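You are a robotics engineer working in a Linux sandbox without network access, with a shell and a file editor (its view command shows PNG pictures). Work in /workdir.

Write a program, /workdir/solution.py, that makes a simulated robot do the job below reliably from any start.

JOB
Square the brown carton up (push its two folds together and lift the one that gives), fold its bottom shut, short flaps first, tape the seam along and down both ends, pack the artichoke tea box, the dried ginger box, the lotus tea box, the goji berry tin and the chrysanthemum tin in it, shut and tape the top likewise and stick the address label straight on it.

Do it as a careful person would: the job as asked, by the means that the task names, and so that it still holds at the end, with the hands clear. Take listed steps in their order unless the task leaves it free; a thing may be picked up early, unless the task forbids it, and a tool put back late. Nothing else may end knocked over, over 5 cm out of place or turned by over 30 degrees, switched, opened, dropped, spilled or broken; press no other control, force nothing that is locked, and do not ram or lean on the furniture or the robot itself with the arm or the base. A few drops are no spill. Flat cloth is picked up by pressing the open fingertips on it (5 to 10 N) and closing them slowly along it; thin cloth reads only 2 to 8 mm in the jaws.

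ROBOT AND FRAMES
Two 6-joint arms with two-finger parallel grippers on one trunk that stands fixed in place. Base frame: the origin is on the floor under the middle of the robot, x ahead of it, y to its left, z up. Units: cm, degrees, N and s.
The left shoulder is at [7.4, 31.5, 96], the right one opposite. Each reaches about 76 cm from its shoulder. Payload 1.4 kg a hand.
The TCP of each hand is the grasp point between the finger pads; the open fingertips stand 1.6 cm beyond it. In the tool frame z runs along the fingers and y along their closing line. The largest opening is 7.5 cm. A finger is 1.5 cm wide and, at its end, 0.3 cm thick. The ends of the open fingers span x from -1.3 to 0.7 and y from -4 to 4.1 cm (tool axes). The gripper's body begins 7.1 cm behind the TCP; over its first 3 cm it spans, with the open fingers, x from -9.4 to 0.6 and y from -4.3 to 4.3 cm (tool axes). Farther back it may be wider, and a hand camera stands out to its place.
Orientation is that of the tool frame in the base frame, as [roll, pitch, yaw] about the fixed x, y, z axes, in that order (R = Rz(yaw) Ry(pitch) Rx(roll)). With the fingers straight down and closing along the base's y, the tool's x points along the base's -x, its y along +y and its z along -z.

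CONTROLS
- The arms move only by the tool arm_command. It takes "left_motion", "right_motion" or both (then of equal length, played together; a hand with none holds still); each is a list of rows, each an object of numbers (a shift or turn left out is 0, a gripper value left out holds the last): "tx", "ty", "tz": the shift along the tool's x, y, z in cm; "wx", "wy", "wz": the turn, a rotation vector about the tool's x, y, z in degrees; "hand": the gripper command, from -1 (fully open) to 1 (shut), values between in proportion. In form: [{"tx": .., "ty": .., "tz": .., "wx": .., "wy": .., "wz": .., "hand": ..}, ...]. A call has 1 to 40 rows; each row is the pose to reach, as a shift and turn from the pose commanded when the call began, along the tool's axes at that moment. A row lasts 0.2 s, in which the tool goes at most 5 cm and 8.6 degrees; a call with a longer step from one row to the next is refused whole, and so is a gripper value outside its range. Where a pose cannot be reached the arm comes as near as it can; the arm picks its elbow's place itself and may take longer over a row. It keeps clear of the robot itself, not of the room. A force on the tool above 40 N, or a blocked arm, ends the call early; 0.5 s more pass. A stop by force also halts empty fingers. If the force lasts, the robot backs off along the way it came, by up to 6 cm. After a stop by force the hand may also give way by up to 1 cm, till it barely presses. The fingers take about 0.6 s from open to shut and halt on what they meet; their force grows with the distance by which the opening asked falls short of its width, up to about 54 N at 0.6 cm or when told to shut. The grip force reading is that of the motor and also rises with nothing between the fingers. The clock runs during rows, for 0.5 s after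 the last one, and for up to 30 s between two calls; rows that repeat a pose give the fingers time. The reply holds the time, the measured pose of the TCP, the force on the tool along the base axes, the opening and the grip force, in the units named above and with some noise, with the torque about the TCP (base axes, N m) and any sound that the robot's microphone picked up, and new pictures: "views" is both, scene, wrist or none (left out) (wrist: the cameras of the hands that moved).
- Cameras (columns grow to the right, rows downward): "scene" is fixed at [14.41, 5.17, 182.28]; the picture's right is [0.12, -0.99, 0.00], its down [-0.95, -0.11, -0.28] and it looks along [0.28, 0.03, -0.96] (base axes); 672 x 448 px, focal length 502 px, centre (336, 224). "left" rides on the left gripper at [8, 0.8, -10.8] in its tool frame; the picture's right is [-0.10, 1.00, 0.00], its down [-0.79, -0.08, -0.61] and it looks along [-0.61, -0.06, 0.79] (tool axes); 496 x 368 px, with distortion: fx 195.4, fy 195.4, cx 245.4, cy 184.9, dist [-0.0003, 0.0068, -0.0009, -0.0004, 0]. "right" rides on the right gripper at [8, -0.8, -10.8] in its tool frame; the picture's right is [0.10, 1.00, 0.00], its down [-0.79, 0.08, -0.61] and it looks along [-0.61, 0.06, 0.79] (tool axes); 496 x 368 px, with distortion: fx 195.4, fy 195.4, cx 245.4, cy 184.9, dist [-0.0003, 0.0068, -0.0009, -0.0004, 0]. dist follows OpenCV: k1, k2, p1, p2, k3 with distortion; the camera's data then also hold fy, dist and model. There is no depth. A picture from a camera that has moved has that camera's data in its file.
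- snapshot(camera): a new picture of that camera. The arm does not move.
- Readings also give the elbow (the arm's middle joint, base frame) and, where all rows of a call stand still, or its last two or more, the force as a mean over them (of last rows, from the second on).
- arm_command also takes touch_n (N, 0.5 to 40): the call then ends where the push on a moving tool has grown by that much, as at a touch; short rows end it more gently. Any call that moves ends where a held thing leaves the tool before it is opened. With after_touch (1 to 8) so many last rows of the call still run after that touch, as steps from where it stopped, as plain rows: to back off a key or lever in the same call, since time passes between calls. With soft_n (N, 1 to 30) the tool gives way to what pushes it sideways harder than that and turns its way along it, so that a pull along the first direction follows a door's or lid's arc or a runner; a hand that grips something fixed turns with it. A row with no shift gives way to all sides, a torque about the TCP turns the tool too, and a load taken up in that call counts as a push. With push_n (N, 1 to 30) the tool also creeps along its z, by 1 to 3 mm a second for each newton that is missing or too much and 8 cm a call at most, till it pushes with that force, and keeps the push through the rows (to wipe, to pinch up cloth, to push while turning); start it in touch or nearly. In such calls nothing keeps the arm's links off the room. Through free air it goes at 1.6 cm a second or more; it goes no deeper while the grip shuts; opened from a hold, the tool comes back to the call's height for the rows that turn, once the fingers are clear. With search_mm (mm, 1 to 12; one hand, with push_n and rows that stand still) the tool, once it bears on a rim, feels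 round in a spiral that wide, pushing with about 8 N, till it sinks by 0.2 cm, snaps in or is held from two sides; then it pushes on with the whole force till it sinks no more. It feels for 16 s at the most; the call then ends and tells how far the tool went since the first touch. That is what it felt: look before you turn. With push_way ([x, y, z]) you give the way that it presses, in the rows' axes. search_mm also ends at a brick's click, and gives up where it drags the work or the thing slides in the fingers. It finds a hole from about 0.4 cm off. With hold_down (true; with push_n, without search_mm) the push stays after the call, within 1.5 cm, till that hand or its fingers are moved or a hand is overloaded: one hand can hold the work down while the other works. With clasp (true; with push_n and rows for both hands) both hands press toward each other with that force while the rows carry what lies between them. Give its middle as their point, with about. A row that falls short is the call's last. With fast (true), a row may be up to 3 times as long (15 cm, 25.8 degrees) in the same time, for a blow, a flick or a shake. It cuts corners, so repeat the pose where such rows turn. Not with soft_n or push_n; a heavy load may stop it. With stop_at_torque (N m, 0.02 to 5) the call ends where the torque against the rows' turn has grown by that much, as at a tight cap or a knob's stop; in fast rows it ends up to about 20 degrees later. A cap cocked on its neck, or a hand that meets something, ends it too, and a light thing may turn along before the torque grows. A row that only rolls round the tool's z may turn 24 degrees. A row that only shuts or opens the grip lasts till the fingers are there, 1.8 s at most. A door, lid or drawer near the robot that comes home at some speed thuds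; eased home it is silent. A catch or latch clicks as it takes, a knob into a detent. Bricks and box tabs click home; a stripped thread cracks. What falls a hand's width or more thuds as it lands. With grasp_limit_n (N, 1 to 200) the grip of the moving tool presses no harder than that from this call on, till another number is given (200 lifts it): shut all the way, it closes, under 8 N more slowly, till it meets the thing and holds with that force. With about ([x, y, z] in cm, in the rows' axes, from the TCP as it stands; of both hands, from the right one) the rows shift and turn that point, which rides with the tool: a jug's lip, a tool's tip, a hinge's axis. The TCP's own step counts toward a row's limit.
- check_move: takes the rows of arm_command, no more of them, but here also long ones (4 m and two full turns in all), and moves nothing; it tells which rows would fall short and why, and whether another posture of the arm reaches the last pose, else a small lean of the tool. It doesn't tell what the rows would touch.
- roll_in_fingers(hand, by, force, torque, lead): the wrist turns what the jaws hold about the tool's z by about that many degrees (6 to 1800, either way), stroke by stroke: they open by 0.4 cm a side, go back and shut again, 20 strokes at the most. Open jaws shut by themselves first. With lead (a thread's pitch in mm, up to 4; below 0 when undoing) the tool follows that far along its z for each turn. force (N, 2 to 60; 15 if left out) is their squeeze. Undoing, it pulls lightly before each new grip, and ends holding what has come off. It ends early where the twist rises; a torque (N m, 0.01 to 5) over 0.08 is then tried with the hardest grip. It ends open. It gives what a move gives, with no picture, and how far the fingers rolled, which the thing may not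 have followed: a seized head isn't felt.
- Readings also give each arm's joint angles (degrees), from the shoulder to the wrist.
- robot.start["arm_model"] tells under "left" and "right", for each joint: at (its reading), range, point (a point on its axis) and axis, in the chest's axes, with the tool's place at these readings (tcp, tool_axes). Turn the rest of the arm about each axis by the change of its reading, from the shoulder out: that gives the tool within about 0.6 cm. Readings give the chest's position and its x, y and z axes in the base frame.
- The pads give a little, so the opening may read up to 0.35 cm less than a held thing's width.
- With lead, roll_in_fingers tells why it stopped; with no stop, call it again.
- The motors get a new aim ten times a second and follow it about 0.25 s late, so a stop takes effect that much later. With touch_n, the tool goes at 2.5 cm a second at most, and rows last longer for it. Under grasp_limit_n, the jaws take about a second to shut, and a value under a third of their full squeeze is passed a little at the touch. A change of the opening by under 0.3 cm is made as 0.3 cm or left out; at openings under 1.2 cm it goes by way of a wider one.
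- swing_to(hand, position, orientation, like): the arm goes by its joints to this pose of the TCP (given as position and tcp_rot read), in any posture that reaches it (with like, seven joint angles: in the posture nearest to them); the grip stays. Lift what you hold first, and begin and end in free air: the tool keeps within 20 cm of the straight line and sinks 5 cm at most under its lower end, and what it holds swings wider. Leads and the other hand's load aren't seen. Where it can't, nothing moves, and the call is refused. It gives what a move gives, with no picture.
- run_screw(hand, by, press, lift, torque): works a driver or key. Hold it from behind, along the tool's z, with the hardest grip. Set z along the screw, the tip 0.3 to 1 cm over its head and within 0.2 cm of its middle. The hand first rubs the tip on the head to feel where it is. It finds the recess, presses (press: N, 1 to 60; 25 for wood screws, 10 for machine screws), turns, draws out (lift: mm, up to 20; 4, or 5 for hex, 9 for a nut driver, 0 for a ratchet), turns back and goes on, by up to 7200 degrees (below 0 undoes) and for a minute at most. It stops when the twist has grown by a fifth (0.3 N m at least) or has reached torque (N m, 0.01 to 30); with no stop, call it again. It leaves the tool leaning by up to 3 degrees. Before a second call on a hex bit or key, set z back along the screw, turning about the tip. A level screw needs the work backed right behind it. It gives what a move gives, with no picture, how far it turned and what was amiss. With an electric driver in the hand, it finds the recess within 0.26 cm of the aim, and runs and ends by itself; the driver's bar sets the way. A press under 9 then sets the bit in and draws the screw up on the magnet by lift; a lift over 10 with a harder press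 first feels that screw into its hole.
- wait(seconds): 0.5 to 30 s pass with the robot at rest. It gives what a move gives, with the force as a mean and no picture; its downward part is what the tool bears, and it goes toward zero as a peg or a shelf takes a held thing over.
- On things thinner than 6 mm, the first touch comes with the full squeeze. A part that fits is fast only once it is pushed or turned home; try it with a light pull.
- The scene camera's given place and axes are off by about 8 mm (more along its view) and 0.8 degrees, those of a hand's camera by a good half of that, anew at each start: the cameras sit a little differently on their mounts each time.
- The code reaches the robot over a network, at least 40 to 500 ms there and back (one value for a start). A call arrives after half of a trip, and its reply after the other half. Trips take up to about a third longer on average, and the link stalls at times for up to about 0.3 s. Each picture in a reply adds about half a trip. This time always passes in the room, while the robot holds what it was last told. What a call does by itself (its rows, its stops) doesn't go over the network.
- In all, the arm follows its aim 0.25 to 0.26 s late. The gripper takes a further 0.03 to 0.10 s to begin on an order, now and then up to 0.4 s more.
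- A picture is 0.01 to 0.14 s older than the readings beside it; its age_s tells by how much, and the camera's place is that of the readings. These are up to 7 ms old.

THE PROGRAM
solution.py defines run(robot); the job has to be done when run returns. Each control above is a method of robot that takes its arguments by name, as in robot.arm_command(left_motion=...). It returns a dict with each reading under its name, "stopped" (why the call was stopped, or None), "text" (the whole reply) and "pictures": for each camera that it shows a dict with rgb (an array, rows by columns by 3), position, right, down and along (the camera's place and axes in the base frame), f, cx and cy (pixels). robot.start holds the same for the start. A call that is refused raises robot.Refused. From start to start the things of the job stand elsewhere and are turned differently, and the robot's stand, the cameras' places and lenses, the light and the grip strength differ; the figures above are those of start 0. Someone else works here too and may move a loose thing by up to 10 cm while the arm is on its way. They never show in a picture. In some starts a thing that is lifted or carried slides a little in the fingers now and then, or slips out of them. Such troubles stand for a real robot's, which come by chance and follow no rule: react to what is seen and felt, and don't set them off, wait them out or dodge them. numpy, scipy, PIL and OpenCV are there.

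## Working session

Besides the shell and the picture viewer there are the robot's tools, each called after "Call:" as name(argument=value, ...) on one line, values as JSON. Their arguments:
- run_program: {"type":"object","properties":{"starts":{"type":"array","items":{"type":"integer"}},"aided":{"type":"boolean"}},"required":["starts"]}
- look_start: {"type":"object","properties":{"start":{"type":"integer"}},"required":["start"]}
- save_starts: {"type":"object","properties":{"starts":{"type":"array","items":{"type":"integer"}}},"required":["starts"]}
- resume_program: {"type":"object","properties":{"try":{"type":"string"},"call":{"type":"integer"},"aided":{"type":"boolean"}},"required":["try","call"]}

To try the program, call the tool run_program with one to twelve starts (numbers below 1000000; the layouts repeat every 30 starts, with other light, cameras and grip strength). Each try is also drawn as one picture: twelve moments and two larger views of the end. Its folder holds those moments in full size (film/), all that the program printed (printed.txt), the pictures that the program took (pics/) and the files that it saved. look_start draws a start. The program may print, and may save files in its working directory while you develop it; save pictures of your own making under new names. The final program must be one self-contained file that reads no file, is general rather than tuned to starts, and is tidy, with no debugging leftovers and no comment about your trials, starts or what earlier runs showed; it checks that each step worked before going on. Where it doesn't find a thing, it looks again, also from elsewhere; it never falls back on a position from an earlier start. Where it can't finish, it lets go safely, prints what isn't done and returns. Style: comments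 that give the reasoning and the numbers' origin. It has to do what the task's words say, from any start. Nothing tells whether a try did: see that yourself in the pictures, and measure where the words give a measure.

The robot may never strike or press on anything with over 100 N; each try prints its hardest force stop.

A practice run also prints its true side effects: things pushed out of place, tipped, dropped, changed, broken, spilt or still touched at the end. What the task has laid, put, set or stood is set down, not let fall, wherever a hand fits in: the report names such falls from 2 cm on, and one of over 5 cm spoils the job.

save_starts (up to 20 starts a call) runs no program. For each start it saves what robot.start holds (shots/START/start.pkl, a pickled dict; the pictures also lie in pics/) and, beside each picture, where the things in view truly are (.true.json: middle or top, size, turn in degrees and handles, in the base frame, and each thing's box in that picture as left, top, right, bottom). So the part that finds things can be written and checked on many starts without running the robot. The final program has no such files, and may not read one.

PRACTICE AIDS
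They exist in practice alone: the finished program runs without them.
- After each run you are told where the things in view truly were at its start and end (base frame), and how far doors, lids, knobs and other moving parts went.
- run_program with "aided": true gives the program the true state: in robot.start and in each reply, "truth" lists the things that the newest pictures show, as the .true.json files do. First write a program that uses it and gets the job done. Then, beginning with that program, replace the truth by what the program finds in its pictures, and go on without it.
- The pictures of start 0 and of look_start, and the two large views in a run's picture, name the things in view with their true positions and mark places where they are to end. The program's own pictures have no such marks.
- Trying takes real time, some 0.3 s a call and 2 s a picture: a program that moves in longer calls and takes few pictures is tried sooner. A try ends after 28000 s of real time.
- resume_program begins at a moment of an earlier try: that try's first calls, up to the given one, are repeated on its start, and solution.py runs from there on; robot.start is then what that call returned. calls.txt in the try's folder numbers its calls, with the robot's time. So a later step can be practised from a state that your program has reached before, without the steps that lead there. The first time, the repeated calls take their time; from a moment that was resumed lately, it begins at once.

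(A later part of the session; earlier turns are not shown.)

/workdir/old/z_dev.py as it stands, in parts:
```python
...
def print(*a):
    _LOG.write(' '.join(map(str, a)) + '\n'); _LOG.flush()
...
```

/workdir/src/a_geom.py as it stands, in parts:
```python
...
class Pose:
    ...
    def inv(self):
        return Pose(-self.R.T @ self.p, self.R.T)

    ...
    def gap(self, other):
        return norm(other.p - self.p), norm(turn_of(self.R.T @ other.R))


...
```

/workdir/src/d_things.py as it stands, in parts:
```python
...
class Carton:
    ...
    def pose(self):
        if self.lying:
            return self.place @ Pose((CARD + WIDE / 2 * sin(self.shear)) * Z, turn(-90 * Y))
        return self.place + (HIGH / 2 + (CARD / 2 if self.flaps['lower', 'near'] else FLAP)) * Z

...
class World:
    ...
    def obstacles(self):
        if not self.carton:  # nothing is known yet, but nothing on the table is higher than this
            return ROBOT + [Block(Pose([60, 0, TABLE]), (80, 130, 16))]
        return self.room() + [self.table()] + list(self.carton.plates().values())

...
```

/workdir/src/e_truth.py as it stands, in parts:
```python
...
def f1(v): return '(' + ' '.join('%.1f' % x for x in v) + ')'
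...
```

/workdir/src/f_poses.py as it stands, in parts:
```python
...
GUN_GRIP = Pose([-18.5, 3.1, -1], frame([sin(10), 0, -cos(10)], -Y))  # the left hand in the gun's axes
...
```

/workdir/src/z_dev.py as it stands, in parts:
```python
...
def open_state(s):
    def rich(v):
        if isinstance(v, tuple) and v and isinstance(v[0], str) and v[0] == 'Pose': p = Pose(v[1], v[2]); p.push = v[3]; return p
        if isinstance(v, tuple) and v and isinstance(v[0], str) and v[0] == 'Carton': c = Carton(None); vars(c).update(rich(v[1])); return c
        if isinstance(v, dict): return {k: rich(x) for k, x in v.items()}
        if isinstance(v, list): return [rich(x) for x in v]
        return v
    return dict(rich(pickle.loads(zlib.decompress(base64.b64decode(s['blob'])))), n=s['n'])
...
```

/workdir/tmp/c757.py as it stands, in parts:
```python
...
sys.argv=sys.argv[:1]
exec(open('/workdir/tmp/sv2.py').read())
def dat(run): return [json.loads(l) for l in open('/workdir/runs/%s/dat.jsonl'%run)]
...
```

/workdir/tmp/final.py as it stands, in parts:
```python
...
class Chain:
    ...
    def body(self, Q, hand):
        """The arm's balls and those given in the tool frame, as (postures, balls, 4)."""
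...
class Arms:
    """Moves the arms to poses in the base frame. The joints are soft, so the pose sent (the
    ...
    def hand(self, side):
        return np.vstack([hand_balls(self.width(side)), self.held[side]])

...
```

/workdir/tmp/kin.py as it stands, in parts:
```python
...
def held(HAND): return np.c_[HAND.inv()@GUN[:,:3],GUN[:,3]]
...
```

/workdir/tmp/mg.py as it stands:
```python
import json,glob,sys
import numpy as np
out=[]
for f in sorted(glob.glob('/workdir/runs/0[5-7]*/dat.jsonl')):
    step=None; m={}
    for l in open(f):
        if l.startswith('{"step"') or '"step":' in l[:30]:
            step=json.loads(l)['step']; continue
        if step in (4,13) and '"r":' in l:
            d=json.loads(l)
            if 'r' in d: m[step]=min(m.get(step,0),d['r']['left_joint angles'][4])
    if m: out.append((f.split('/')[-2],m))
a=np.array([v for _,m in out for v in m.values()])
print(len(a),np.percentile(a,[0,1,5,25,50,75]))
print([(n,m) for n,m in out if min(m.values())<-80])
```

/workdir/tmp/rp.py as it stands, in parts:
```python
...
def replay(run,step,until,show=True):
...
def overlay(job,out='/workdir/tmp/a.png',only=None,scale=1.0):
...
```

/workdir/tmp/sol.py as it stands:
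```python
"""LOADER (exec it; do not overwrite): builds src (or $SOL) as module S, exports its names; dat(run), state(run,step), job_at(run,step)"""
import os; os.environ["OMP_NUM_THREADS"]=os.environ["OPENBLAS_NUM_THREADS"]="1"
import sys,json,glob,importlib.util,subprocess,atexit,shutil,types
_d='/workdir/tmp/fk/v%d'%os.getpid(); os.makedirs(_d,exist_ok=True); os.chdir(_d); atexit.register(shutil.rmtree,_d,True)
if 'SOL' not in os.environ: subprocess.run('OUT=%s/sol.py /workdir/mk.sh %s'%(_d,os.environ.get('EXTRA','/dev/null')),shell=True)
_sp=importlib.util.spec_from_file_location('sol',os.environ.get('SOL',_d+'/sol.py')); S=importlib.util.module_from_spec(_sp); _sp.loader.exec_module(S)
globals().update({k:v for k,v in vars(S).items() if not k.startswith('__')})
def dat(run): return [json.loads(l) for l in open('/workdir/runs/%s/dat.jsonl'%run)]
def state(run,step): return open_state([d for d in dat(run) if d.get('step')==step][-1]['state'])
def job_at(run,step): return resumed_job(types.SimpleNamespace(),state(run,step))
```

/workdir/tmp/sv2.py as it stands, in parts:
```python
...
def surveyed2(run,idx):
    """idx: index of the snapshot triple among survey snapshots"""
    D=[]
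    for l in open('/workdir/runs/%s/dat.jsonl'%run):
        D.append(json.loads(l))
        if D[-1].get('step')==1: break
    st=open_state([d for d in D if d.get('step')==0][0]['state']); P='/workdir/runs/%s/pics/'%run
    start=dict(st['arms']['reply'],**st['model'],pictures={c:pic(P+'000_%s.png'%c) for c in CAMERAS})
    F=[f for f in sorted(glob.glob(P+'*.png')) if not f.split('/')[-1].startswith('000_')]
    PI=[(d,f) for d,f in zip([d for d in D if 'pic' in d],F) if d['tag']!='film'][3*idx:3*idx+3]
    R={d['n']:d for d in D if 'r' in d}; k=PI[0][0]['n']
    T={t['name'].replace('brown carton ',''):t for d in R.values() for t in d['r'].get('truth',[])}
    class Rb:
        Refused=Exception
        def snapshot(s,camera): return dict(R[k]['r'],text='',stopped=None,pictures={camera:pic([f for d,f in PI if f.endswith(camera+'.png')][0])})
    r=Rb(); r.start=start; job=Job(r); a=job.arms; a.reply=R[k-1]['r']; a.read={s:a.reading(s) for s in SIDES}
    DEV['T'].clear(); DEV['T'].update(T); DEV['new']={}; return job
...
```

```bash
cd /workdir; python3 - <<'E'
import json
for l in open('runs/073_start767/dat.jsonl'):
    d=json.loads(l)
    if 393<=d.get('n',0)<=408:
        if 'r' in d:
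            r=d['r']; T={t['name']:t for t in r.get('truth',[])}
            print(d['n'],d['control'],r.get('clock'),r.get('left_position'),r.get('left_wrist_force'),r.get('right_position'),r.get('right_wrist_force'),d.get('extra'), [(k[:14],v.get('middle',v.get('top')),v.get('turn')) for k,v in T.items() if k in('brown carton','tape gun')])
        else: print({k:v for k,v in d.items() if k!='state'}.keys(), d.get('pic'), d.get('tag'))
E
ls runs/073_start767/pics | wc -l; sed -i "s/if 'r' in d: m/if 'left_joint angles' in d.get('r',{}): m/" tmp/mg.py; python3 tmp/mg.py
```

```text
393 snapshot None None None None None ['taken'] [('brown carton', None, None)]
dict_keys(['pic', 'n', 'tag', 'expect']) right 
394 wait 597.8 [37.5, 0.62, 94.89] [-0.2, 0.4, -0.6] [35.34, -10.35, 85.82] [-0.6, -0.3, 11.0] [] [('brown carton', None, None)]
395 arm_command 602.1 [34.24, 30.69, 84.64] [3.3, 1.0, -0.6] [35.34, -10.35, 85.82] [-0.3, 0.7, 11.2] [] [('brown carton', None, None)]
396 snapshot None None None None None ['taken'] [('brown carton', None, None)]
dict_keys(['pic', 'n', 'tag', 'expect']) scene 
397 snapshot None None None None None ['taken'] [('brown carton', None, None)]
dict_keys(['pic', 'n', 'tag', 'expect']) left 
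398 arm_command 605.3 [33.42, 31.25, 75.77] [-3.3, -0.2, 3.5] [35.34, -10.35, 85.82] [-0.3, 0.7, 10.0] [] [('brown carton', None, None)]
399 snapshot None None None None None ['taken'] [('brown carton', None, None)]
dict_keys(['pic', 'n', 'tag', 'expect']) scene 
400 snapshot None None None None None ['taken'] [('brown carton', None, None)]
dict_keys(['pic', 'n', 'tag', 'expect']) left 
401 arm_command 607.4 [33.37, 31.08, 75.77] [0.2, 1.3, 1.6] [35.34, -10.35, 85.82] [-0.6, -0.8, 10.9] [] [('brown carton', None, None)]
402 arm_command 608.6 [33.42, 31.15, 75.75] [2.0, 0.9, 2.0] [35.34, -10.35, 85.82] [-0.3, 0.5, 11.1] [] [('brown carton', None, None)]
403 arm_command 610.1 [32.97, 30.87, 84.54] [1.8, -1.0, -5.4] [35.34, -10.35, 85.82] [-1.1, -0.5, 11.4] [] [('brown carton', None, None)]
404 arm_command 613.7 [36.42, 3.51, 105.75] [0.5, -0.2, -7.7] [35.34, -10.34, 85.82] [0.8, 0.3, 10.0] [] [('brown carton', None, None)]
405 snapshot None None None None None ['taken'] [('brown carton', None, None)]
dict_keys(['pic', 'n', 'tag', 'expect']) scene 
406 snapshot None None None None None ['taken'] [('brown carton', None, None)]
dict_keys(['pic', 'n', 'tag', 'expect']) left 
407 snapshot None None None None None ['taken'] [('brown carton', None, None)]
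dict_keys(['pic', 'n', 'tag', 'expect']) right 
408 snapshot None None None None None ['taken'] [('brown carton', None, None)]
dict_keys(['pic', 'n', 'tag', 'expect']) scene film
428
163 [-85.2   -66.096 -52.29  -44.4   -32.1   -23.4  ]
[('073_start757', {4: -31.5, 13: -85.2})]
```

```bash
cd /workdir; python3 - <<'E'
import json
for l in open('runs/073_start767/dat.jsonl'):
    d=json.loads(l)
    if 393<=d.get('n',0)<=408 and 'r' in d:
        r=d['r']
        print(d['n'],d['control'],list(r.keys())[:4],[(t['name'][:18],{k:v for k,v in t.items() if k!='name'}) for t in r.get('truth',[]) if t['name'] in('brown carton',)][:1])
E
ls runs/073_start767/pics | sed -n '1,400p' | grep png | tr '\n' ' ' | cut -c1-3000; cat tmp/rp.py | head -50
```

```text
393 snapshot ['stopped', 'taken', 'truth'] [('brown carton', {'centre': [45.8, -6.6, 79.2], 'size': [22.0, 10.1, 0.4], 'yaw': -121.0, 'tilt': 90, 'foot_top_z': [74.2, 84.3]})]
394 wait ['stopped', 'clock', 'left_position', 'left_tcp_rot'] [('brown carton', {'centre': [45.8, -6.6, 79.2], 'size': [22.0, 10.1, 0.4], 'yaw': -121.0, 'tilt': 90, 'foot_top_z': [74.2, 84.3]})]
395 arm_command ['stopped', 'clock', 'left_position', 'left_tcp_rot'] [('brown carton', {'centre': [45.8, -6.6, 79.2], 'size': [22.0, 10.1, 0.4], 'yaw': -121.0, 'tilt': 90, 'foot_top_z': [74.2, 84.3]})]
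396 snapshot ['stopped', 'taken', 'truth'] [('brown carton', {'centre': [45.8, -6.6, 79.2], 'size': [22.0, 10.1, 0.4], 'yaw': -121.0, 'tilt': 90, 'foot_top_z': [74.2, 84.3]})]
397 snapshot ['stopped', 'taken', 'truth'] [('brown carton', {'centre': [45.8, -6.6, 79.2], 'size': [22.0, 10.1, 0.4], 'yaw': -121.0, 'tilt': 90, 'foot_top_z': [74.2, 84.3]})]
398 arm_command ['stopped', 'clock', 'left_position', 'left_tcp_rot'] [('brown carton', {'centre': [45.8, -6.6, 79.2], 'size': [22.0, 10.1, 0.4], 'yaw': -121.0, 'tilt': 90, 'foot_top_z': [74.2, 84.3]})]
399 snapshot ['stopped', 'taken', 'truth'] [('brown carton', {'centre': [45.8, -6.6, 79.2], 'size': [22.0, 10.1, 0.4], 'yaw': -121.0, 'tilt': 90, 'foot_top_z': [74.2, 84.3]})]
400 snapshot ['stopped', 'taken', 'truth'] [('brown carton', {'centre': [45.8, -6.6, 79.2], 'size': [22.0, 10.1, 0.4], 'yaw': -121.0, 'tilt': 90, 'foot_top_z': [74.2, 84.3]})]
401 arm_command ['stopped', 'clock', 'left_position', 'left_tcp_rot'] [('brown carton', {'centre': [45.8, -6.6, 79.2], 'size': [22.0, 10.1, 0.4], 'yaw': -121.0, 'tilt': 90, 'foot_top_z': [74.2, 84.3]})]
402 arm_command ['stopped', 'clock', 'left_position', 'left_tcp_rot'] [('brown carton', {'centre': [45.8, -6.6, 79.2], 'size': [22.0, 10.1, 0.4], 'yaw': -121.0, 'tilt': 90, 'foot_top_z': [74.2, 84.3]})]
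403 arm_command ['stopped', 'clock', 'left_position', 'left_tcp_rot'] [('brown carton', {'centre': [45.8, -6.6, 79.2], 'size': [22.0, 10.1, 0.4], 'yaw': -121.0, 'tilt': 90, 'foot_top_z': [74.2, 84.3]})]
404 arm_command ['stopped', 'clock', 'left_position', 'left_tcp_rot'] [('brown carton', {'centre': [46.6, -9.9, 79.2], 'size': [22.0, 10.1, 0.4], 'yaw': -136.0, 'tilt': 90, 'foot_top_z': [74.2, 84.3]})]
405 snapshot ['stopped', 'taken', 'truth'] [('brown carton', {'centre': [46.6, -9.9, 79.2], 'size': [22.0, 10.1, 0.4], 'yaw': -136.0, 'tilt': 90, 'foot_top_z': [74.2, 84.3]})]
406 snapshot ['stopped', 'taken', 'truth'] [('brown carton', {'centre': [46.6, -9.9, 79.2], 'size': [22.0, 10.1, 0.4], 'yaw': -136.0, 'tilt': 90, 'foot_top_z': [74.2, 84.3]})]
407 snapshot ['stopped', 'taken', 'truth'] [('brown carton', {'centre': [46.6, -9.9, 79.2], 'size': [22.0, 10.1, 0.4], 'yaw': -136.0, 'tilt': 90, 'foot_top_z': [74.2, 84.3]})]
408 snapshot ['stopped', 'taken', 'truth'] [('brown carton', {'centre': [46.6, -9.9, 79.2], 'size': [22.0, 10.1, 0.4], 'yaw': -136.0, 'tilt': 90, 'foot_top_z': [74.2, 84.3]})]
000_left.png 000_right.png 000_scene.png 003_scene.png 004_left.png 005_right.png 007_scene.png 008_left.png 009_right.png 013_scene.png 014_left.png 015_right.png 020_scene.png 021_left.png 022_right.png 024_scene.png 025_left.png 026_right.png 047_scene.png 048_left.png 049_right.png 053_scene.png 054_left.png 055_right.png 065_scene.png 066_left.png 067_right.png 071_scene.png 072_left.png 073_right.png 084_scene.png 085_left.png 086_right.png 096_scene.png 097_left.png 098_right.png 100_scene.png 101_left.png 102_right.png 110_scene.png 111_left.png 112_right.png 114_scene.png 115_left.png 116_right.png 124_scene.png 125_left.png 126_right.png 128_scene.png 129_left.png 130_right.png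 138_scene.png 139_left.png 140_right.png 155_scene.png 156_left.png 157_right.png 166_scene.png 167_left.png 168_right.png 171_scene.png 172_left.png 174_scene.png 175_left.png 180_scene.png 181_left.png 182_right.png 187_scene.png 188_left.png 189_right.png 191_scene.png 192_left.png 193_right.png 209_scene.png 210_left.png 212_scene.png 213_left.png 214_right.png 216_scene.png 217_left.png 218_right.png 221_scene.png 222_left.png 223_right.png 228_scene.png 229_left.png 230_right.png 233_scene.png 234_left.png 235_right.png 243_scene.png 244_left.png 245_right.png 249_scene.png 250_left.png 252_scene.png 253_left.png 259_scene.png 260_left.png 261_right.png 266_scene.png 267_left.png 271_scene.png 272_left.png 274_scene.png 275_left.png 281_scene.png 282_left.png 283_right.png 288_scene.png 289_left.png 293_scene.png 294_left.png 296_scene.png 297_left.png 304_scene.png 305_left.png 306_right.png 311_scene.png 312_left.png 316_scene.png 317_left.png 319_scene.png 320_left.png 326_scene.png 327_left.png 328_right.png 333_scene.png 334_left.png 338_scene.png 339_left.png 341_scene.png 342_left.png 347_scene.png 348_left.png 349_right.png 354_scene.png 355_left.png 358_scene.png 359_left.png 360_right.png 369_scene.png 370_left.png 371_right.png 380_scene.png 381_left.png 382_right.png 389_scene.png 390_left.png 391_right.png 404_scene.png 405_left.png 406_right.png 414_scene.png 415_left.png 416_right.png 419_scene.png 420_left.png 422_scene.png 423_left.png 428_scene.png 429_left.png 430_right.png 431_scene.png 438_scene.png 439_left.png 442_scene.png 443_left.png 444_right.png 446_scene.png 447_left.png 448_right.png 453_scene.png 454_left.png 455_right.png 458_scene.png 459_left.png 460_right.png 462_scene.png 463_left.png 465_scene.png 466_left.png 471_scene.png 472_left.png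 473_right.png 477_scene.png 478_left.png 479_right.png 481_scene.png 482_left.png 483_right.png 498_scene.png 499_left.png 501_scene.png 502_left.png 503_right.png 505_scene.png 506_left.png 507_right.png 511_scene.png 
"""replay: exec this after sol.py; job=replay(run,step,until) runs the job's code on the recorded replies until call number `until` is asked for"""
import glob,cv2
class Done(Exception): pass
class Replay:
    class Refused(Exception): pass
    def __init__(s,run,n,until):
        D=dat(run); s.R={d['n']:d for d in D if 'r' in d}; s.n=n; s.until=until
        F=[f for f in sorted(glob.glob('/workdir/runs/%s/pics/*.png'%run)) if not f.split('/')[-1].startswith('000_')]
        s.P={d['n']:f for d,f in zip([d for d in D if 'pic' in d],F)}
    def pic(s,n):
        c=json.load(open(s.P[n][:-4]+'.json')); c=dict(c.get('camera',c)); c['rgb']=cv2.imread(s.P[n])[...,::-1].copy(); return c
    def __getattr__(s,control):
        def call(**k):
            if s.n+1>=s.until: raise Done()
            s.n+=1; d=s.R[s.n]
            while d['control']!=control or control=='snapshot' and not s.P[s.n].endswith(k['camera']+'.png'):
                if control=='snapshot' and d['control']!='snapshot': print('replay: out of step at',s.n)
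                if d['control']!='snapshot' and control!='snapshot': break
                s.n+=1; d=s.R[s.n]
            DEV['n']=s.n-1
            r=dict(d['r'],text='\n'.join(d['extra'])); r.setdefault('stopped',None)
            if control=='snapshot': r['pictures']={k['camera']:s.pic(s.n)}
            return r
        return call
def replay(run,step,until,show=True):
    st=state(run,step); job=resumed_job(Replay(run,st['n'],until),st); S._LOG.seek(0); S._LOG.truncate()
    try:
        for name,f in job.steps()[step:]:
            job.attempt(f); job.arms.wait(.5)
    except Done: pass
    except Trouble as e: print('gave up',e)
    if show: print(open('log.txt').read())
    return job
def overlay(job,out='/workdir/tmp/a.png',only=None,scale=1.0):
    e=job.eyes; T=[]
    for v in e.views:
        im=np.clip(v.rgb-6,0,255).astype(np.uint8)[...,::-1].copy(); parts=e.everything(v); o=Outline(v,e.camera(v),parts); off,st=o.match(v,4)
        for p,k,s_,of in zip(o.pixels,o.part,st,off):
            if only is None or parts[k].owner in only: cv2.circle(im,tuple(int(x) for x in p.round()),1,(0,255,0) if (s_*np.exp(-(of/2.5)**2)).max()>.2 else (255,0,255),-1)
        T.append(cv2.resize(im,(int(im.shape[1]*448/im.shape[0]),448)))
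    cv2.imwrite(out,cv2.resize(np.hstack(T),None,fx=scale,fy=scale,interpolation=cv2.INTER_AREA))
```

```bash
cd /workdir; cat > tmp/c767.py <<'E'
import sys
sys.argv=sys.argv[:1]
exec(open('/workdir/tmp/sv2.py').read())
def dat(run): return [json.loads(l) for l in open('/workdir/runs/%s/dat.jsonl'%run)]
def state(run,step): return open_state([d for d in dat(run) if d.get('step')==step][0]['state'])
run='073_start767'
o=Arms.follow
def follow(s,routes,opening):
    if 'left' in routes and len(s.held['left']):
        Q,rows,goal=routes['left']; ch=s.chain['left']
        balls=ch.body(Q,s.hand('left'))[:,4:]
        car=[b for b in s.obstacles()[-12:]]
        g=np.min([b.gap(balls) for b in car],axis=0)
        gun=GUN_GRIP.inv()
        for q,gg,r in list(zip(Q,g,rows))[::2]: p=ch.pose(q); print('%.1f gap %.1f'%(r,gg), f1(p.p), 'roller',f1((p@gun).p))
    return o(s,routes,opening)
Arms.follow=follow
job=replay(run,13,408)
for d in dat(run):
    if d.get('n') in (402,403,404,407) and 'r' in d: print(d['n'],[t for t in d['r']['truth'] if 'gun' in t['name']])
overlay(job,'/workdir/tmp/a.png')
E
python3 tmp/c767.py 2>&1 | cut -c1-330
```

```text
0.0 gap 6.0 (32.0 31.1 84.9) roller (28.4 12.7 85.9)
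0.9 gap 5.2 (33.0 30.2 85.6) roller (27.4 12.2 85.9)
1.8 gap 4.4 (33.9 29.2 86.3) roller (26.6 11.9 85.9)
2.6 gap 3.7 (34.8 28.1 87.1) roller (25.8 11.7 85.8)
3.5 gap 3.1 (35.6 26.9 88.0) roller (25.1 11.5 85.8)
4.4 gap 2.9 (36.4 25.6 88.9) roller (24.5 11.4 85.8)
5.2 gap 3.0 (37.1 24.3 89.8) roller (24.1 11.3 85.8)
6.1 gap 3.5 (37.7 22.8 90.9) roller (23.7 11.3 85.8)
6.9 gap 4.1 (38.2 21.3 91.9) roller (23.4 11.3 85.9)
7.7 gap 4.7 (38.6 19.7 93.0) roller (23.3 11.3 86.1)
8.6 gap 5.1 (38.8 18.1 94.2) roller (23.3 11.2 86.2)
9.4 gap 5.7 (39.0 16.4 95.4) roller (23.3 11.2 86.5)
10.2 gap 6.3 (39.0 14.7 96.7) roller (23.5 11.0 86.8)
11.0 gap 6.9 (38.9 13.0 98.0) roller (23.7 10.8 87.2)
11.8 gap 7.6 (38.7 11.2 99.4) roller (24.0 10.6 87.7)
12.6 gap 7.6 (38.3 9.5 100.9) roller (24.3 10.2 88.3)
13.4 gap 7.7 (37.8 7.8 102.3) roller (24.7 9.8 89.0)
14.2 gap 8.0 (37.2 6.1 103.8) roller (25.1 9.2 89.8)
14.9 gap 7.9 (36.4 4.4 105.4) roller (25.5 8.6 90.7)
grasp gun [0 0 0] ease 5.1, 5.3
397  see tape g q0.92/217  (28.4 12.6 76.9 -91.7) D(1.2 -0.5 0.0 -1.3)
398 round |l(0.0 0.2 0.2) w4.98 |r(-0.1 0.6 0.4) w3.19 D(1.0 -1.0 -1.3) t90  tape gun
400  see tape g q0.89/180  (28.4 12.6 76.9 -91.5) D(1.2 -0.5 0.0 -1.5)
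407  see carton q0.70/198 2/3 (41.2 -2.8 -43.7) sh90 f[90,90,90,90] D(1.2 -1.1 -2.3) t90 
TROUBLE the carton has moved

402 [{'name': 'red tape gun', 'centre': [35.3, 25.9, 76.9], 'size': [30.7, 12.5, 5.8], 'yaw': -93.0, 'tilt': 0, 'foot_top_z': [74.0, 79.8], 'handles': [[34.1, 35.3, 76.9]]}]
403 [{'name': 'red tape gun', 'centre': [34.8, 25.9, 81.3], 'size': [30.7, 12.5, 5.8], 'yaw': -93.0, 'tilt': 2, 'foot_top_z': [78.0, 84.7], 'handles': [[33.6, 35.3, 81.6]]}]
404 [{'name': 'red tape gun', 'centre': [37.8, 1.7, 98.7], 'size': [30.7, 12.5, 5.8], 'yaw': -163.0, 'tilt': 77, 'foot_top_z': [82.3, 115.0], 'handles': [[40.5, 4.1, 107.5]]}]
407 [{'name': 'red tape gun', 'centre': [37.8, 1.7, 98.7], 'size': [30.7, 12.5, 5.8], 'yaw': -163.0, 'tilt': 77, 'foot_top_z': [82.3, 115.0], 'handles': [[40.5, 4.1, 107.5]]}]
```

```bash
cd /workdir; cat > tmp/gz.py <<'E'
import json,glob,sys
import numpy as np
for f in sorted(glob.glob('/workdir/runs/%s_*/dat.jsonl'%sys.argv[1])):
    prev=None; out=[]; nxt=False
    for l in open(f):
        if '"arm_command"' not in l: continue
        d=json.loads(l); r=d.get('r',{})
        g=[t for t in r.get('truth',[]) if 'gun' in t['name']]
        if not g: continue
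        g=g[0]
        if nxt:
            out[-1]+=' -> %.1f t%d'%(r['left_position'][2]-g['centre'][2],g['tilt']); nxt=False
        if prev and prev[1]['centre'][2]<77.3 and g['centre'][2]>77.6 and r['left_position'][2]>83 and prev[0]['left_position'][2]<78:
            out.append('%d: up %.1f gun %.1f t%d'%(d['n'],r['left_position'][2]-prev[0]['left_position'][2],g['centre'][2]-76.9,g['tilt'])); nxt=True
        prev=(r,g)
    print(f.split('/')[-2],' | '.join(out))
E
python3 tmp/gz.py 073; python3 tmp/gz.py 072
```

```text
073_start628 175: up 8.7 gun 8.5 t1 -> 1.8 t57 | 437: up 8.7 gun 8.5 t1 -> 1.6 t56
073_start727 208: up 8.4 gun 8.3 t1 -> 3.8 t55 | 452: up 8.7 gun 8.5 t1 -> 4.1 t59 | 521: up 8.4 gun 8.3 t1 -> 4.0 t55
073_start751 179: up 8.5 gun 8.3 t1 -> 2.3 t55 | 422: up 8.5 gun 8.4 t0 -> 2.6 t59
073_start752 159: up 8.3 gun 8.0 t1 -> 5.2 t56 | 418: up 8.3 gun 8.0 t1 -> 5.3 t56
073_start754 159: up 8.3 gun 8.2 t1 -> 2.1 t56 | 412: up 8.5 gun 8.4 t1 -> 2.4 t59
073_start756 132: up 8.6 gun 8.4 t1 -> 3.8 t55 | 376: up 8.6 gun 8.4 t0 -> 3.9 t55
073_start757 159: up 8.6 gun 8.4 t1 -> 4.0 t56 | 470: up 8.5 gun 8.4 t1 -> 4.1 t55 | 526: up 8.6 gun 8.4 t1 -> 4.3 t55 | 572: up 8.6 gun 8.4 t1 -> 4.3 t55 | 618: up 8.6 gun 8.5 t1 -> 4.2 t55 | 664: up 8.7 gun 8.5 t1 -> 4.8 t64
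073_start763 172: up 8.4 gun 8.2 t1 -> 2.8 t56 | 417: up 8.4 gun 8.2 t1 -> 2.8 t56
073_start767 158: up 8.3 gun 8.0 t1 -> 4.3 t55 | 403: up 8.8 gun 4.4 t2 -> 7.0 t77 | 446: up 8.4 gun 8.1 t1 -> 4.4 t57
073_start768 163: up 8.5 gun 8.3 t1 -> 2.1 t57 | 430: up 8.4 gun 8.1 t1 -> 2.3 t56
073_start769 163: up 8.5 gun 8.3 t1 -> 1.9 t56 | 436: up 8.6 gun 8.4 t1 -> 1.8 t56
073_start771 162: up 8.5 gun 8.3 t1 -> 2.8 t55 | 407: up 8.6 gun 8.4 t1 -> 2.8 t56
072_start498 158: up 8.8 gun 8.5 t1 -> 2.4 t57 | 434: up 8.7 gun 8.4 t1 -> 2.2 t55
072_start613 168: up 8.4 gun 8.2 t1 -> 2.9 t56 | 421: up 8.5 gun 8.4 t1 -> 2.8 t55
072_start625 163: up 8.6 gun 8.5 t1 -> 1.9 t55 | 462: up 8.6 gun 8.4 t1 -> 2.0 t56
072_start628 162: up 8.7 gun 8.5 t1 -> 1.7 t57 | 451: up 8.7 gun 8.5 t1 -> 1.7 t57
072_start632 158: up 8.2 gun 7.9 t1 -> 5.1 t55 | 414: up 8.5 gun 8.3 t1 -> 5.2 t55
072_start633 158: up 8.5 gun 8.3 t1 -> 3.3 t56 | 401: up 8.7 gun 8.5 t1 -> 3.3 t56
072_start667 203: up 8.5 gun 8.3 t1 -> 4.1 t56 | 447: up 8.6 gun 8.4 t1 -> 4.0 t55
072_start672 167: up 8.6 gun 8.4 t1 -> 2.7 t56 | 410: up 8.7 gun 8.5 t1 -> 2.8 t56
072_start676 173: up 8.4 gun 8.3 t1 -> 2.7 t55 | 428: up 8.5 gun 8.4 t0 -> 2.7 t55
072_start682 175: up 8.6 gun 8.3 t1 -> 2.4 t55 | 438: up 8.6 gun 8.3 t1 -> 2.5 t56
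072_start696 193: up 8.3 gun 7.7 t5 -> 3.9 t59 | 439: up 8.4 gun 7.9 t4 -> 3.7 t58
072_start727 180: up 8.4 gun 8.0 t4 -> 4.0 t58 | 433: up 8.7 gun 8.5 t1 -> 3.9 t56
```

```bash
cd /workdir; python3 - <<'E'
import json
for run,ns in (('073_start767',(157,158,159,401,402,403,404,409,410,411,412,413,414)),):
  for l in open('runs/%s/dat.jsonl'%run):
    d=json.loads(l)
    if d.get('n',0) in ns and 'r' in d:
        r=d['r']; g=[t for t in r.get('truth',[]) if 'gun' in t['name']]
        print(d['n'],d['control'],r.get('left_position'),r.get('left_width'),r.get('left_grip_force'),r.get('left_wrist_force'),r.get('left_ft_torque'),d.get('extra'),g and (g[0]['centre'],g[0]['tilt'],g[0]['yaw'],g[0]['handles']))
E
grep -n "def look_at_held" -A22 src/e_fit.py; grep -n "SLIDE" src/*.py | head; grep -h "slid(" runs/0[67]*/log.txt | sed -E 's/.*slid\((.*)\)/\1/' | awk '{m=0; for(i=1;i<=3;i++){v=$i<0?-$i:$i; if(v>m)m=v}; r=0; for(i=4;i<=6;i++){v=$i<0?-$i:$i; if(v>r)r=v}; if(m>1.2||r>4) print $0}' | head -30;  grep -h "slid(" runs/0[67]*/log.txt | wc -l
```

```text
157 arm_command [32.26, 30.29, 75.87] 2.19 52.8 [2.0, -1.2, 1.5] [0.22, 0.18, -0.04] [] ([34.4, 25.3, 76.9], 0, -90.0, [[32.6, 34.6, 76.9]])
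158 arm_command [31.62, 30.14, 84.16] 2.19 52.8 [1.1, -0.5, -6.1] [0.34, 0.05, 0.03] [] ([33.7, 25.3, 84.9], 1, -90.0, [[32.0, 34.7, 85.1]])
159 arm_command [42.13, 3.13, 113.99] 2.19 52.8 [0.2, 0.0, -5.9] [-0.05, -0.3, -0.03] [] ([38.4, 4.0, 109.7], 55, 166.0, [[44.7, 4.1, 116.8]])
401 arm_command [33.37, 31.08, 75.77] 2.19 52.6 [0.2, 1.3, 1.6] [0.06, 0.21, -0.1] [] ([35.3, 25.9, 76.9], 0, -93.0, [[34.1, 35.3, 76.9]])
402 arm_command [33.42, 31.15, 75.75] 2.19 53.5 [2.0, 0.9, 2.0] [0.03, 0.24, -0.06] [] ([35.3, 25.9, 76.9], 0, -93.0, [[34.1, 35.3, 76.9]])
403 arm_command [32.97, 30.87, 84.54] 2.16 53.2 [1.8, -1.0, -5.4] [0.23, -0.02, 0.05] [] ([34.8, 25.9, 81.3], 2, -93.0, [[33.6, 35.3, 81.6]])
404 arm_command [36.42, 3.51, 105.75] 2.15 53.4 [0.5, -0.2, -7.7] [0.12, -0.07, 0.05] [] ([37.8, 1.7, 98.7], 77, -163.0, [[40.5, 4.1, 107.5]])
409 arm_command [36.43, 3.48, 105.74] 2.15 53.6 [0.7, -1.5, -4.9] [0.15, 0.02, 0.02] [] ([37.8, 1.7, 98.7], 77, -163.0, [[40.6, 4.1, 107.5]])
410 arm_command [32.37, 29.62, 84.78] 2.15 53.0 [3.4, 0.8, -2.4] [-0.03, 0.19, 0.08] [] ([34.1, 25.2, 80.4], 16, -93.0, [[32.8, 34.2, 83.0]])
411 arm_command [32.96, 29.05, 79.54] 2.16 52.9 [-7.4, 3.8, 23.3] [0.21, -0.07, -0.08] [] ([35.1, 24.0, 76.9], 0, -91.0, [[33.6, 33.4, 76.9]])
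412 arm_command [32.96, 29.08, 79.5] 2.15 53.0 [-4.7, 4.4, 26.9] [0.11, 0.21, -0.07] [] ([35.1, 24.0, 76.9], 0, -91.0, [[33.6, 33.4, 76.9]])
413 arm_command [32.44, 30.27, 76.85] 4.75 0.1 [-0.4, 1.2, 2.6] [-0.1, 0.09, -0.08] [] ([35.1, 24.0, 76.9], 0, -91.0, [[33.6, 33.4, 76.9]])
414 arm_command [32.17, 29.96, 85.15] 4.75 0.2 [1.4, 0.6, -2.3] [-0.06, -0.05, 0.01] [] ([35.1, 24.0, 76.9], 0, -91.0, [[33.6, 33.4, 76.9]])
393:    def look_at_held(self, name, was):
394-        """In the last pictures. Too little of it shows for a free fit, so that is only for a thing that has clearly slid."""
395-        views = [view for view in self.views if view.name in ('scene', self.world.holder[name])]
396-        slides = np.array([(x, 0, z, 0, angle, 0) for x in range(-3, 4) for z in (-1, 0, 1) for angle in range(-24, 25, 8)], float)
397-        self.world.places[name] = was
398-        for sigma in (SLIDE, 2.5 * SLIDE):
399-            self.doubt(name, sigma, anew=True)
400-            before = self.save()
401-            self.look(name, views, 0.5, [lambda views: self.search(views, name, np.zeros((1, 3)), slides)])
402-            if was.gap(self.world.places[name])[1] < 2:
403-                break
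404-        return self.accept(name, before)
405-
406-    def look_at_carton(self, others=(), scan=(), within=11):
407-        """others: the other states that it may be in. scan: the flaps that may stand at any angle."""
408-        def suppose(state, views, search=False):
409-            self.world.carton = state.copy()
410-            self.doubt('carton', carton_doubt(1, 4, 0.5 if state.shut else 3, 4), anew=True)
411-            if search:
412-                self.search_carton(views, within, within)
413-
414-        carton, guesses, before, views = self.world.carton.copy(), [], self.save(), self.take(*CAMERAS)
415-        if scan:
src/e_fit.py:32:SLIDE = vec(0.3, 0.1, 0.3, 0.5, 0.9, 0.5)  # how a thing may sit in the fingers: their pads fix three of its six freedoms
src/e_fit.py:398:        for sigma in (SLIDE, 2.5 * SLIDE):
src/g_job.py:174:        self.eyes.doubt(name, SLIDE, anew=True)
0.3 0.1 0.1 0.5 -4.6 -0.3
0.3 0.1 0.3 0.1 -5.0 0.1
0.3 0.0 0.2 0.3 -4.2 -0.1
0.3 0.0 0.4 -0.1 -4.5 0.2
0.3 -0.0 0.1 0.1 -4.8 0.6
0.2 0.0 0.3 -0.2 -5.2 0.5
223
```

```bash
cd /workdir; python3 - <<'E'
import cv2,numpy as np
P='runs/073_start767/pics/'
ims=[cv2.imread(P+n) for n in ('166_scene.png','167_left.png','404_scene.png','405_left.png')]
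f=lambda im:cv2.resize(im,(int(im.shape[1]*360/im.shape[0]),360))
cv2.imwrite('tmp/a.png',np.vstack([np.hstack([f(ims[0]),f(ims[1])]),np.hstack([f(ims[2]),f(ims[3])])]))
E
```

```text
(no output)
```

View /workdir/tmp/a.png

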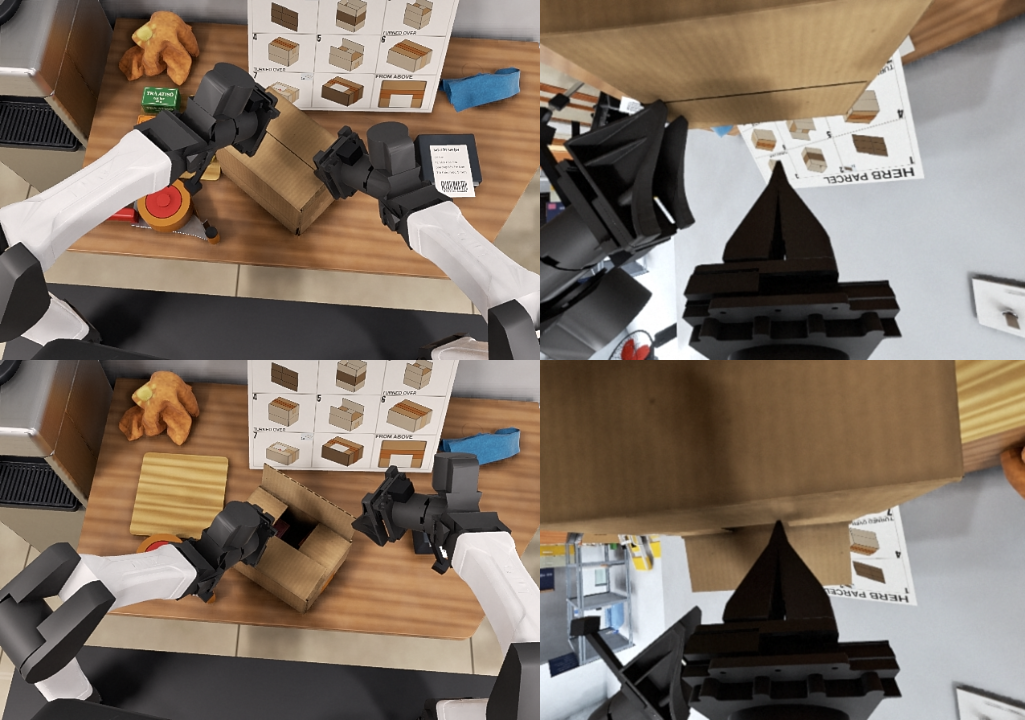

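```bash
cd /workdir; cat mk.sh fin.sh fk.sh; cat tmp/x.py tmp/x2.py; ls *.sh *.py; grep -l RESUME *.sh *.py tmp/*.py | head; cat rs.py 2>/dev/null | head -30; cat tmp/sub.py
```

```text
#!/bin/bash
# mk.sh [extra files]: development build
cd /workdir; cat src/a_geom.py src/b_arm.py src/c_move.py src/d_things.py src/e_see.py src/e_fit.py src/e_truth.py src/f_poses.py src/g_job.py "$@" src/z_dev.py > ${OUT:-solution.py}
#!/bin/bash
# fin.sh : the final build, without the development layer
cd /workdir; cat src/a_doc.py src/a_geom.py src/b_arm.py src/c_move.py src/d_things.py src/e_see.py src/e_fit.py src/f_poses.py src/g_job.py src/z_run.py | grep -v '#D$' > ${OUT:-solution.py}
python3 - ${OUT:-solution.py} <<'P'
import sys,ast,builtins,re
src=open(sys.argv[1]).read(); t=ast.parse(src)
stored={n.id for n in ast.walk(t) if isinstance(n,ast.Name) and not isinstance(n.ctx,ast.Load)}|{n.name for n in ast.walk(t) if isinstance(n,(ast.FunctionDef,ast.ClassDef))}|{n.arg for n in ast.walk(t) if isinstance(n,ast.arg)}|{(a.asname or a.name) for n in ast.walk(t) if isinstance(n,(ast.Import,ast.ImportFrom)) for a in n.names}|{n.name for n in ast.walk(t) if isinstance(n,ast.ExceptHandler)}
used={n.id for n in ast.walk(t) if isinstance(n,ast.Name) and isinstance(n.ctx,ast.Load)}|{n.attr for n in ast.walk(t) if isinstance(n,ast.Attribute) and isinstance(n.ctx,ast.Load)}
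print('undefined:',{n.id for n in ast.walk(t) if isinstance(n,ast.Name)}-stored-set(dir(builtins)))
print('unused:',sorted(n for n in stored-used if n and not n.startswith('_')), 'lines',src.count('\n'),'longest',max(map(len,src.split('\n'))))
P
#!/bin/bash
cd /workdir; (python3 tmp/fake.py $1 -v > tmp/f1.txt 2>&1 &  python3 tmp/fake.py $2 -v > tmp/f2.txt 2>&1; wait); cat tmp/f1.txt tmp/f2.txt | grep -E "^[0-9]+ t|Error|Trouble|line " | sed 's/fold_long_f/FL/g; s/put_in/PI/g; s/put_gun_bac/PG/g; s/push_folds/PF/g; s/ [A-Za-z]*:arms=[2-9][.0-9]*//g; s/ PI:l.\(10x10x6\|8x5x4\)=0[.0-9]*//g' | cut -c1-${3:-250}
LIMIT=1300
LIMIT=1300
STOP=12
ex.sh
fin.sh
fk.sh
lg.sh
mk.sh
solution.py
tr.sh
solution.py
tmp/r.py
tmp/r2.py
tmp/res.py
"""sub(file, old, new[, old, new ...]); between(file, from, upto, new); before(file, marker, new). file: name in src/"""
def _f(p): return '/workdir/'+p if '/' in p else '/workdir/src/'+p
def sub(p,*a):
    s=open(_f(p)).read()
    for x,y in (zip(a[::2],a[1::2]) if isinstance(a[0],str) else a):
        assert x in s,x
        s=s.replace(x,y)
    open(_f(p),'w').write(s)
def between(p,a,b,new):
    s=open(_f(p)).read(); i=s.index(a); j=s.index(b,i+1) if b else len(s)
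    open(_f(p),'w').write(s[:i]+new+s[j:])
def before(p,a,new): sub(p,a,new+a)
```

```bash
cd /workdir; cat tmp/res.py; cut -c1-200 tmp/r.py; sed -n 1,200p tmp/fake.py | cut -c1-230; sed -n 1,60p src/a_geom.py
```

```text
"""res.py RUN:STEP ... -> tmp/r.py with the states; prints the calls to resume from"""
import sys,json
R=[]
for a in sys.argv[1:]:
    run,step=a.split(':'); f='/workdir/runs/%s/state.jsonl'%run
    import os
    d=[d for d in map(json.loads,open(f if os.path.exists(f) else '/workdir/runs/%s/dat.jsonl'%run)) if d.get('step')==int(step)][-1]
    R.append(dict(d,run=run)); print(run,d['name'],'call',d['state']['n'])
open('/workdir/tmp/r.py','w').write('\nRESUME = json.loads(%r)\n'%json.dumps(R))

RESUME = json.loads('[{"step": 13, "name": "taping the top", "clock": 678.3, "right": [35.86, -4.24, 86.61], "state": {"n": 391, "blob": "eJzsvXk8lc37ACz7vhOyb9mSfXfmWLJnJ2Tn2Dn2rZIUUVoUknaVShJFi+qMNi
"""offline stand-in: python tmp/fake.py STARTS [-v]: kinematics + clearance only"""
import sys,pickle,json,os,glob,importlib.util,numpy as np,re
d='/workdir/tmp/fk/%d'%os.getpid(); os.makedirs(d,exist_ok=True); os.chdir(d)
sp=importlib.util.spec_from_file_location('sol','/workdir/solution.py'); S=importlib.util.module_from_spec(sp); sp.loader.exec_module(S)
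from scipy.spatial.transform import Rotation
S.STIFFNESS=S.STIFFNESS*1e4
class Refused(Exception): pass
def truth(n):
    L=lambda k:{t['name']:t for f in sorted(glob.glob('/workdir/shots/%d/pics/000_*.true.json'%k)) for t in json.load(open(f))['things']}
    T,N=L(n),L(29); sh=np.round((np.array(T['lotus tea box']['centre'])-N['lotus tea box']['centre'])/5)*5 if n not in(2,24) else np.array([-5*(n==2),0,0])
    for k in('red tape gun','brown carton',*S.GOODS):
        if k not in T: T[k]=dict(N[k],centre=(N[k]['centre']+sh).tolist())
    T['back wall']=dict(name='back wall',now=178)
    return [t for k,t in T.items() if not k.startswith('brown carton ')]
class FakeEyes:
    def __init__(s,robot,arms,world):
        s.arms,s.world,s.seen=arms,world,{}; s.T={t['name']:t for t in robot.start['truth']}
        s.mount={h:arms.read[h].inv()@S.View(h,robot.start['pictures'][h]).read for h in S.SIDES}
    def find_small(s,names,least): return []
    def find_big(s,least):
        S.DEV['T']=dict(s.T); w=s.world; P=w.places
        for k in S.LOOSE: P[k]=S.thing_truth(k)
        P['address label']=S.Pose(P['address label'].p,S.turn(S.wrap(S.yaw_of(P['address label']),180)*S.Z)); P['label feeder']=P['address label']@S.FEEDER_PLACE
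        P['table']=S.spot(*(np.round((P['tape gun'].p[:2]-[34.4,14.9])/5)*5+[29.9,47.5]),0); P['instruction board']=P['table']@S.Pose([37.8,-55.1,0])
        w.carton=S.carton_truth(S.Carton(S.spot(42,-6,0))); S.DEV['T']={}; return True
    def look_at_carton(s,*a,**k): s.arms.robot.t+=2; return True
    look_at=look_at_held=look_at_carton
    def doubt(s,*a,**k): pass
    save=restore=doubt
    place=S.Eyes.place
    def shows(s,m,p,n): return np.ones(len(p))
    def tint(s,p,a,n): return np.ones(len(p))
    def sure(s,n): return True
    def take(s,*a): pass
S.Eyes=FakeEyes; S.show_look=S.film=lambda *a:None; S.pack_state=lambda j:None; S.ATTEMPTS=1
class Fake:
    Refused=Refused; FAKE=1
    def __init__(s,n):
        s.start=pickle.load(open('/workdir/shots/%d/start.pkl'%n,'rb')); s.start['truth']=truth(n)
        s.K={h:S.Chain(s.start,h) for h in S.SIDES}; s.T={h:s.K[h].pose(np.array(s.start[h+'_joint angles'])[S.JOINTS]) for h in S.SIDES}; s.w={h:7.5 for h in S.SIDES}; s.t=0
        s.T={h:S.Pose(s.start[h+'_position'],Rotation.from_euler('xyz',s.start[h+'_tcp_rot'],degrees=True).as_matrix()) for h in S.SIDES}
    def reply(s,text='',stopped=None):
        r=dict(s.start,text=text,stopped=stopped,clock=s.t); r.pop('truth')
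        for h in S.SIDES:
            T=s.T[h]; r[h+'_position']=T.p.tolist(); r[h+'_tcp_rot']=Rotation.from_matrix(T.R).as_euler('xyz',degrees=True).tolist(); r[h+'_joint angles']=np.insert(s.K[h].solve([T])[0],2,0).tolist(); r[h+'_width']=s.w[h]
        return r
    def snapshot(s,camera): s.t+=.2; return s.reply()
    def wait(s,seconds): s.t+=seconds; return s.reply()
    def swing_to(s,**k): return s.reply()
    def arm_command(s,left_motion=None,right_motion=None,**kw):
        M={h:m for h,m in(('left',left_motion),('right',right_motion)) if m}; n=len(next(iter(M.values()))); W={}; B={}; w=s.job.world
        f=sys._getframe(); names=[]
        while f: names.append((f.f_code.co_name,f.f_lineno,f.f_locals)); f=f.f_back
        top=[x for x in names if x[2].get('self') is s.job][0]; travel=any(x[0]=='travel' for x in names)
        for h in S.SIDES:
            P=[s.T[h]@S.Pose([r['tx'],r['ty'],r['tz']],S.turn([r['wx'],r['wy'],r['wz']])) for r in M[h]] if h in M else [s.T[h]]*n
            for a,b in zip([s.T[h]]+P,P):
                dd,an=a.gap(b)
                if dd>5 or an>8.6: raise Refused('long row %s %.1f %.1f'%(h,dd,an))
            s.T[h]=P[-1]
            if h in M and 'hand' in M[h][-1]:
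                s.w[h]=(1-M[h][-1]['hand'])*3.75
                if s.w[h]==0 and not travel: s.w[h]={'stand_up':.3,'pinch':.3,'take_gun':2.2,'grasp':S.GRIPPED.get(top[2].get('name')),'take_label':.02}.get(top[0],0)
            Q=s.K[h].solve(P); B[h]=s.K[h].body(Q,np.vstack([S.hand_balls(s.w[h]),s.job.arms.held[h]]))
            if h not in M: continue
            m=np.minimum(Q-s.K[h].low,s.K[h].high-Q).min(0); W['%s j%d'%(h[0],m.argmin()+1)]=(m.min(),4)
            near=[] if travel else {'put_in':[top[2].get('name')],'put_back':[top[2].get('name')],'take_gun':['tape gun'],'reach_for':[top[2].get('name'),'label feeder'],'take_label':['address label','label feeder'],'stick_label':
            for b in w.room(without=near): W['%s %s'%(h[0],'x'.join('%.0f'%v for v in b.half*2))]=min(W.get('%s %s'%(h[0],'x'.join('%.0f'%v for v in b.half*2)),(99,0)),(b.gap(B[h][:,4:]).min(),.5))
            if w.carton:
                W[h[0]+' table']=(w.table().gap(B[h][:,4:]).min(),1 if travel else -1.6)
                if travel: W[h[0]+' carton']=(min(b.gap(B[h][:,4:]).min() for b in w.carton.plates().values()),1)
        W['arms']=(S.gap_between(B['left'],B['right']).min(),3)
        s.t+=.2*n+.8; bad=' '.join('%s=%.1f'%(k,v) for k,(v,lim) in W.items() if v<lim)
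        return s.reply('CLEAR %s:%d%s '%(top[0],top[1],'T'*travel)+bad if bad else '')
if __name__=='__main__':
    for n in eval('[%s]'%sys.argv[1]) if ':' not in sys.argv[1] else range(*map(int,sys.argv[1].split(':'))):
        f=Fake(n); S._LOG.seek(0); S._LOG.truncate(); S.DEV.update(n=0,T={})
        try: S.run(f)
        finally:
            L=open('log.txt').read().split('\n'); worst={}
            if '-v' in sys.argv: print('\n'.join(l for l in L if re.search('CLEAR|place|==|route|grasp|TROUBLE|clear',l)))
            for a in L:
                m=re.search(r'CLEAR (\w+):\d+(T?) (.*)',a)
                for k,v in re.findall(r'([a-z]+ ?[\w]*)=(-?[\d.]+)',m[3]) if m else []: key=m[1][:11]+m[2]+':'+k.replace(' ','.'); worst[key]=min(worst.get(key,99),float(v))
            print(n,'t%.0f'%f.t,'E',*[l.split('ease ')[1] for l in L if l.startswith('place')],'G',*[l.split('ease ')[1] for l in L if l.startswith('grasp')],*['%s=%.1f'%k for k in worst.items()],flush=True)
import collections
import contextlib
import copy
import functools
import itertools
import math
import re

import cv2
import numpy as np
from scipy.spatial import ConvexHull
from scipy.spatial.transform import Rotation

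SIDES = ('left', 'right')
X, Y, Z = np.eye(3)


def vec(*v):
    return np.array(v, float)


def norm(v):
    return float(np.linalg.norm(v))


def unit(v):
    return np.asarray(v, float) / norm(v)


def sin(deg):
    return math.sin(math.radians(deg))


def cos(deg):
    return math.cos(math.radians(deg))


def wrap(deg, period=360):
    return (deg + period / 2) % period - period / 2


def heading(v):
    return math.degrees(math.atan2(v[1], v[0]))


def turn(v):
    """Rotation matrix of a rotation vector in degrees."""
    return cv2.Rodrigues(np.radians(np.asarray(v, float)))[0]


def turn_of(R):
    return np.degrees(Rotation.from_matrix(R).as_rotvec())


def nearest_rotation(M):
    u, _, vt = np.linalg.svd(M)
    return u @ vt


def frame(z, y):
```

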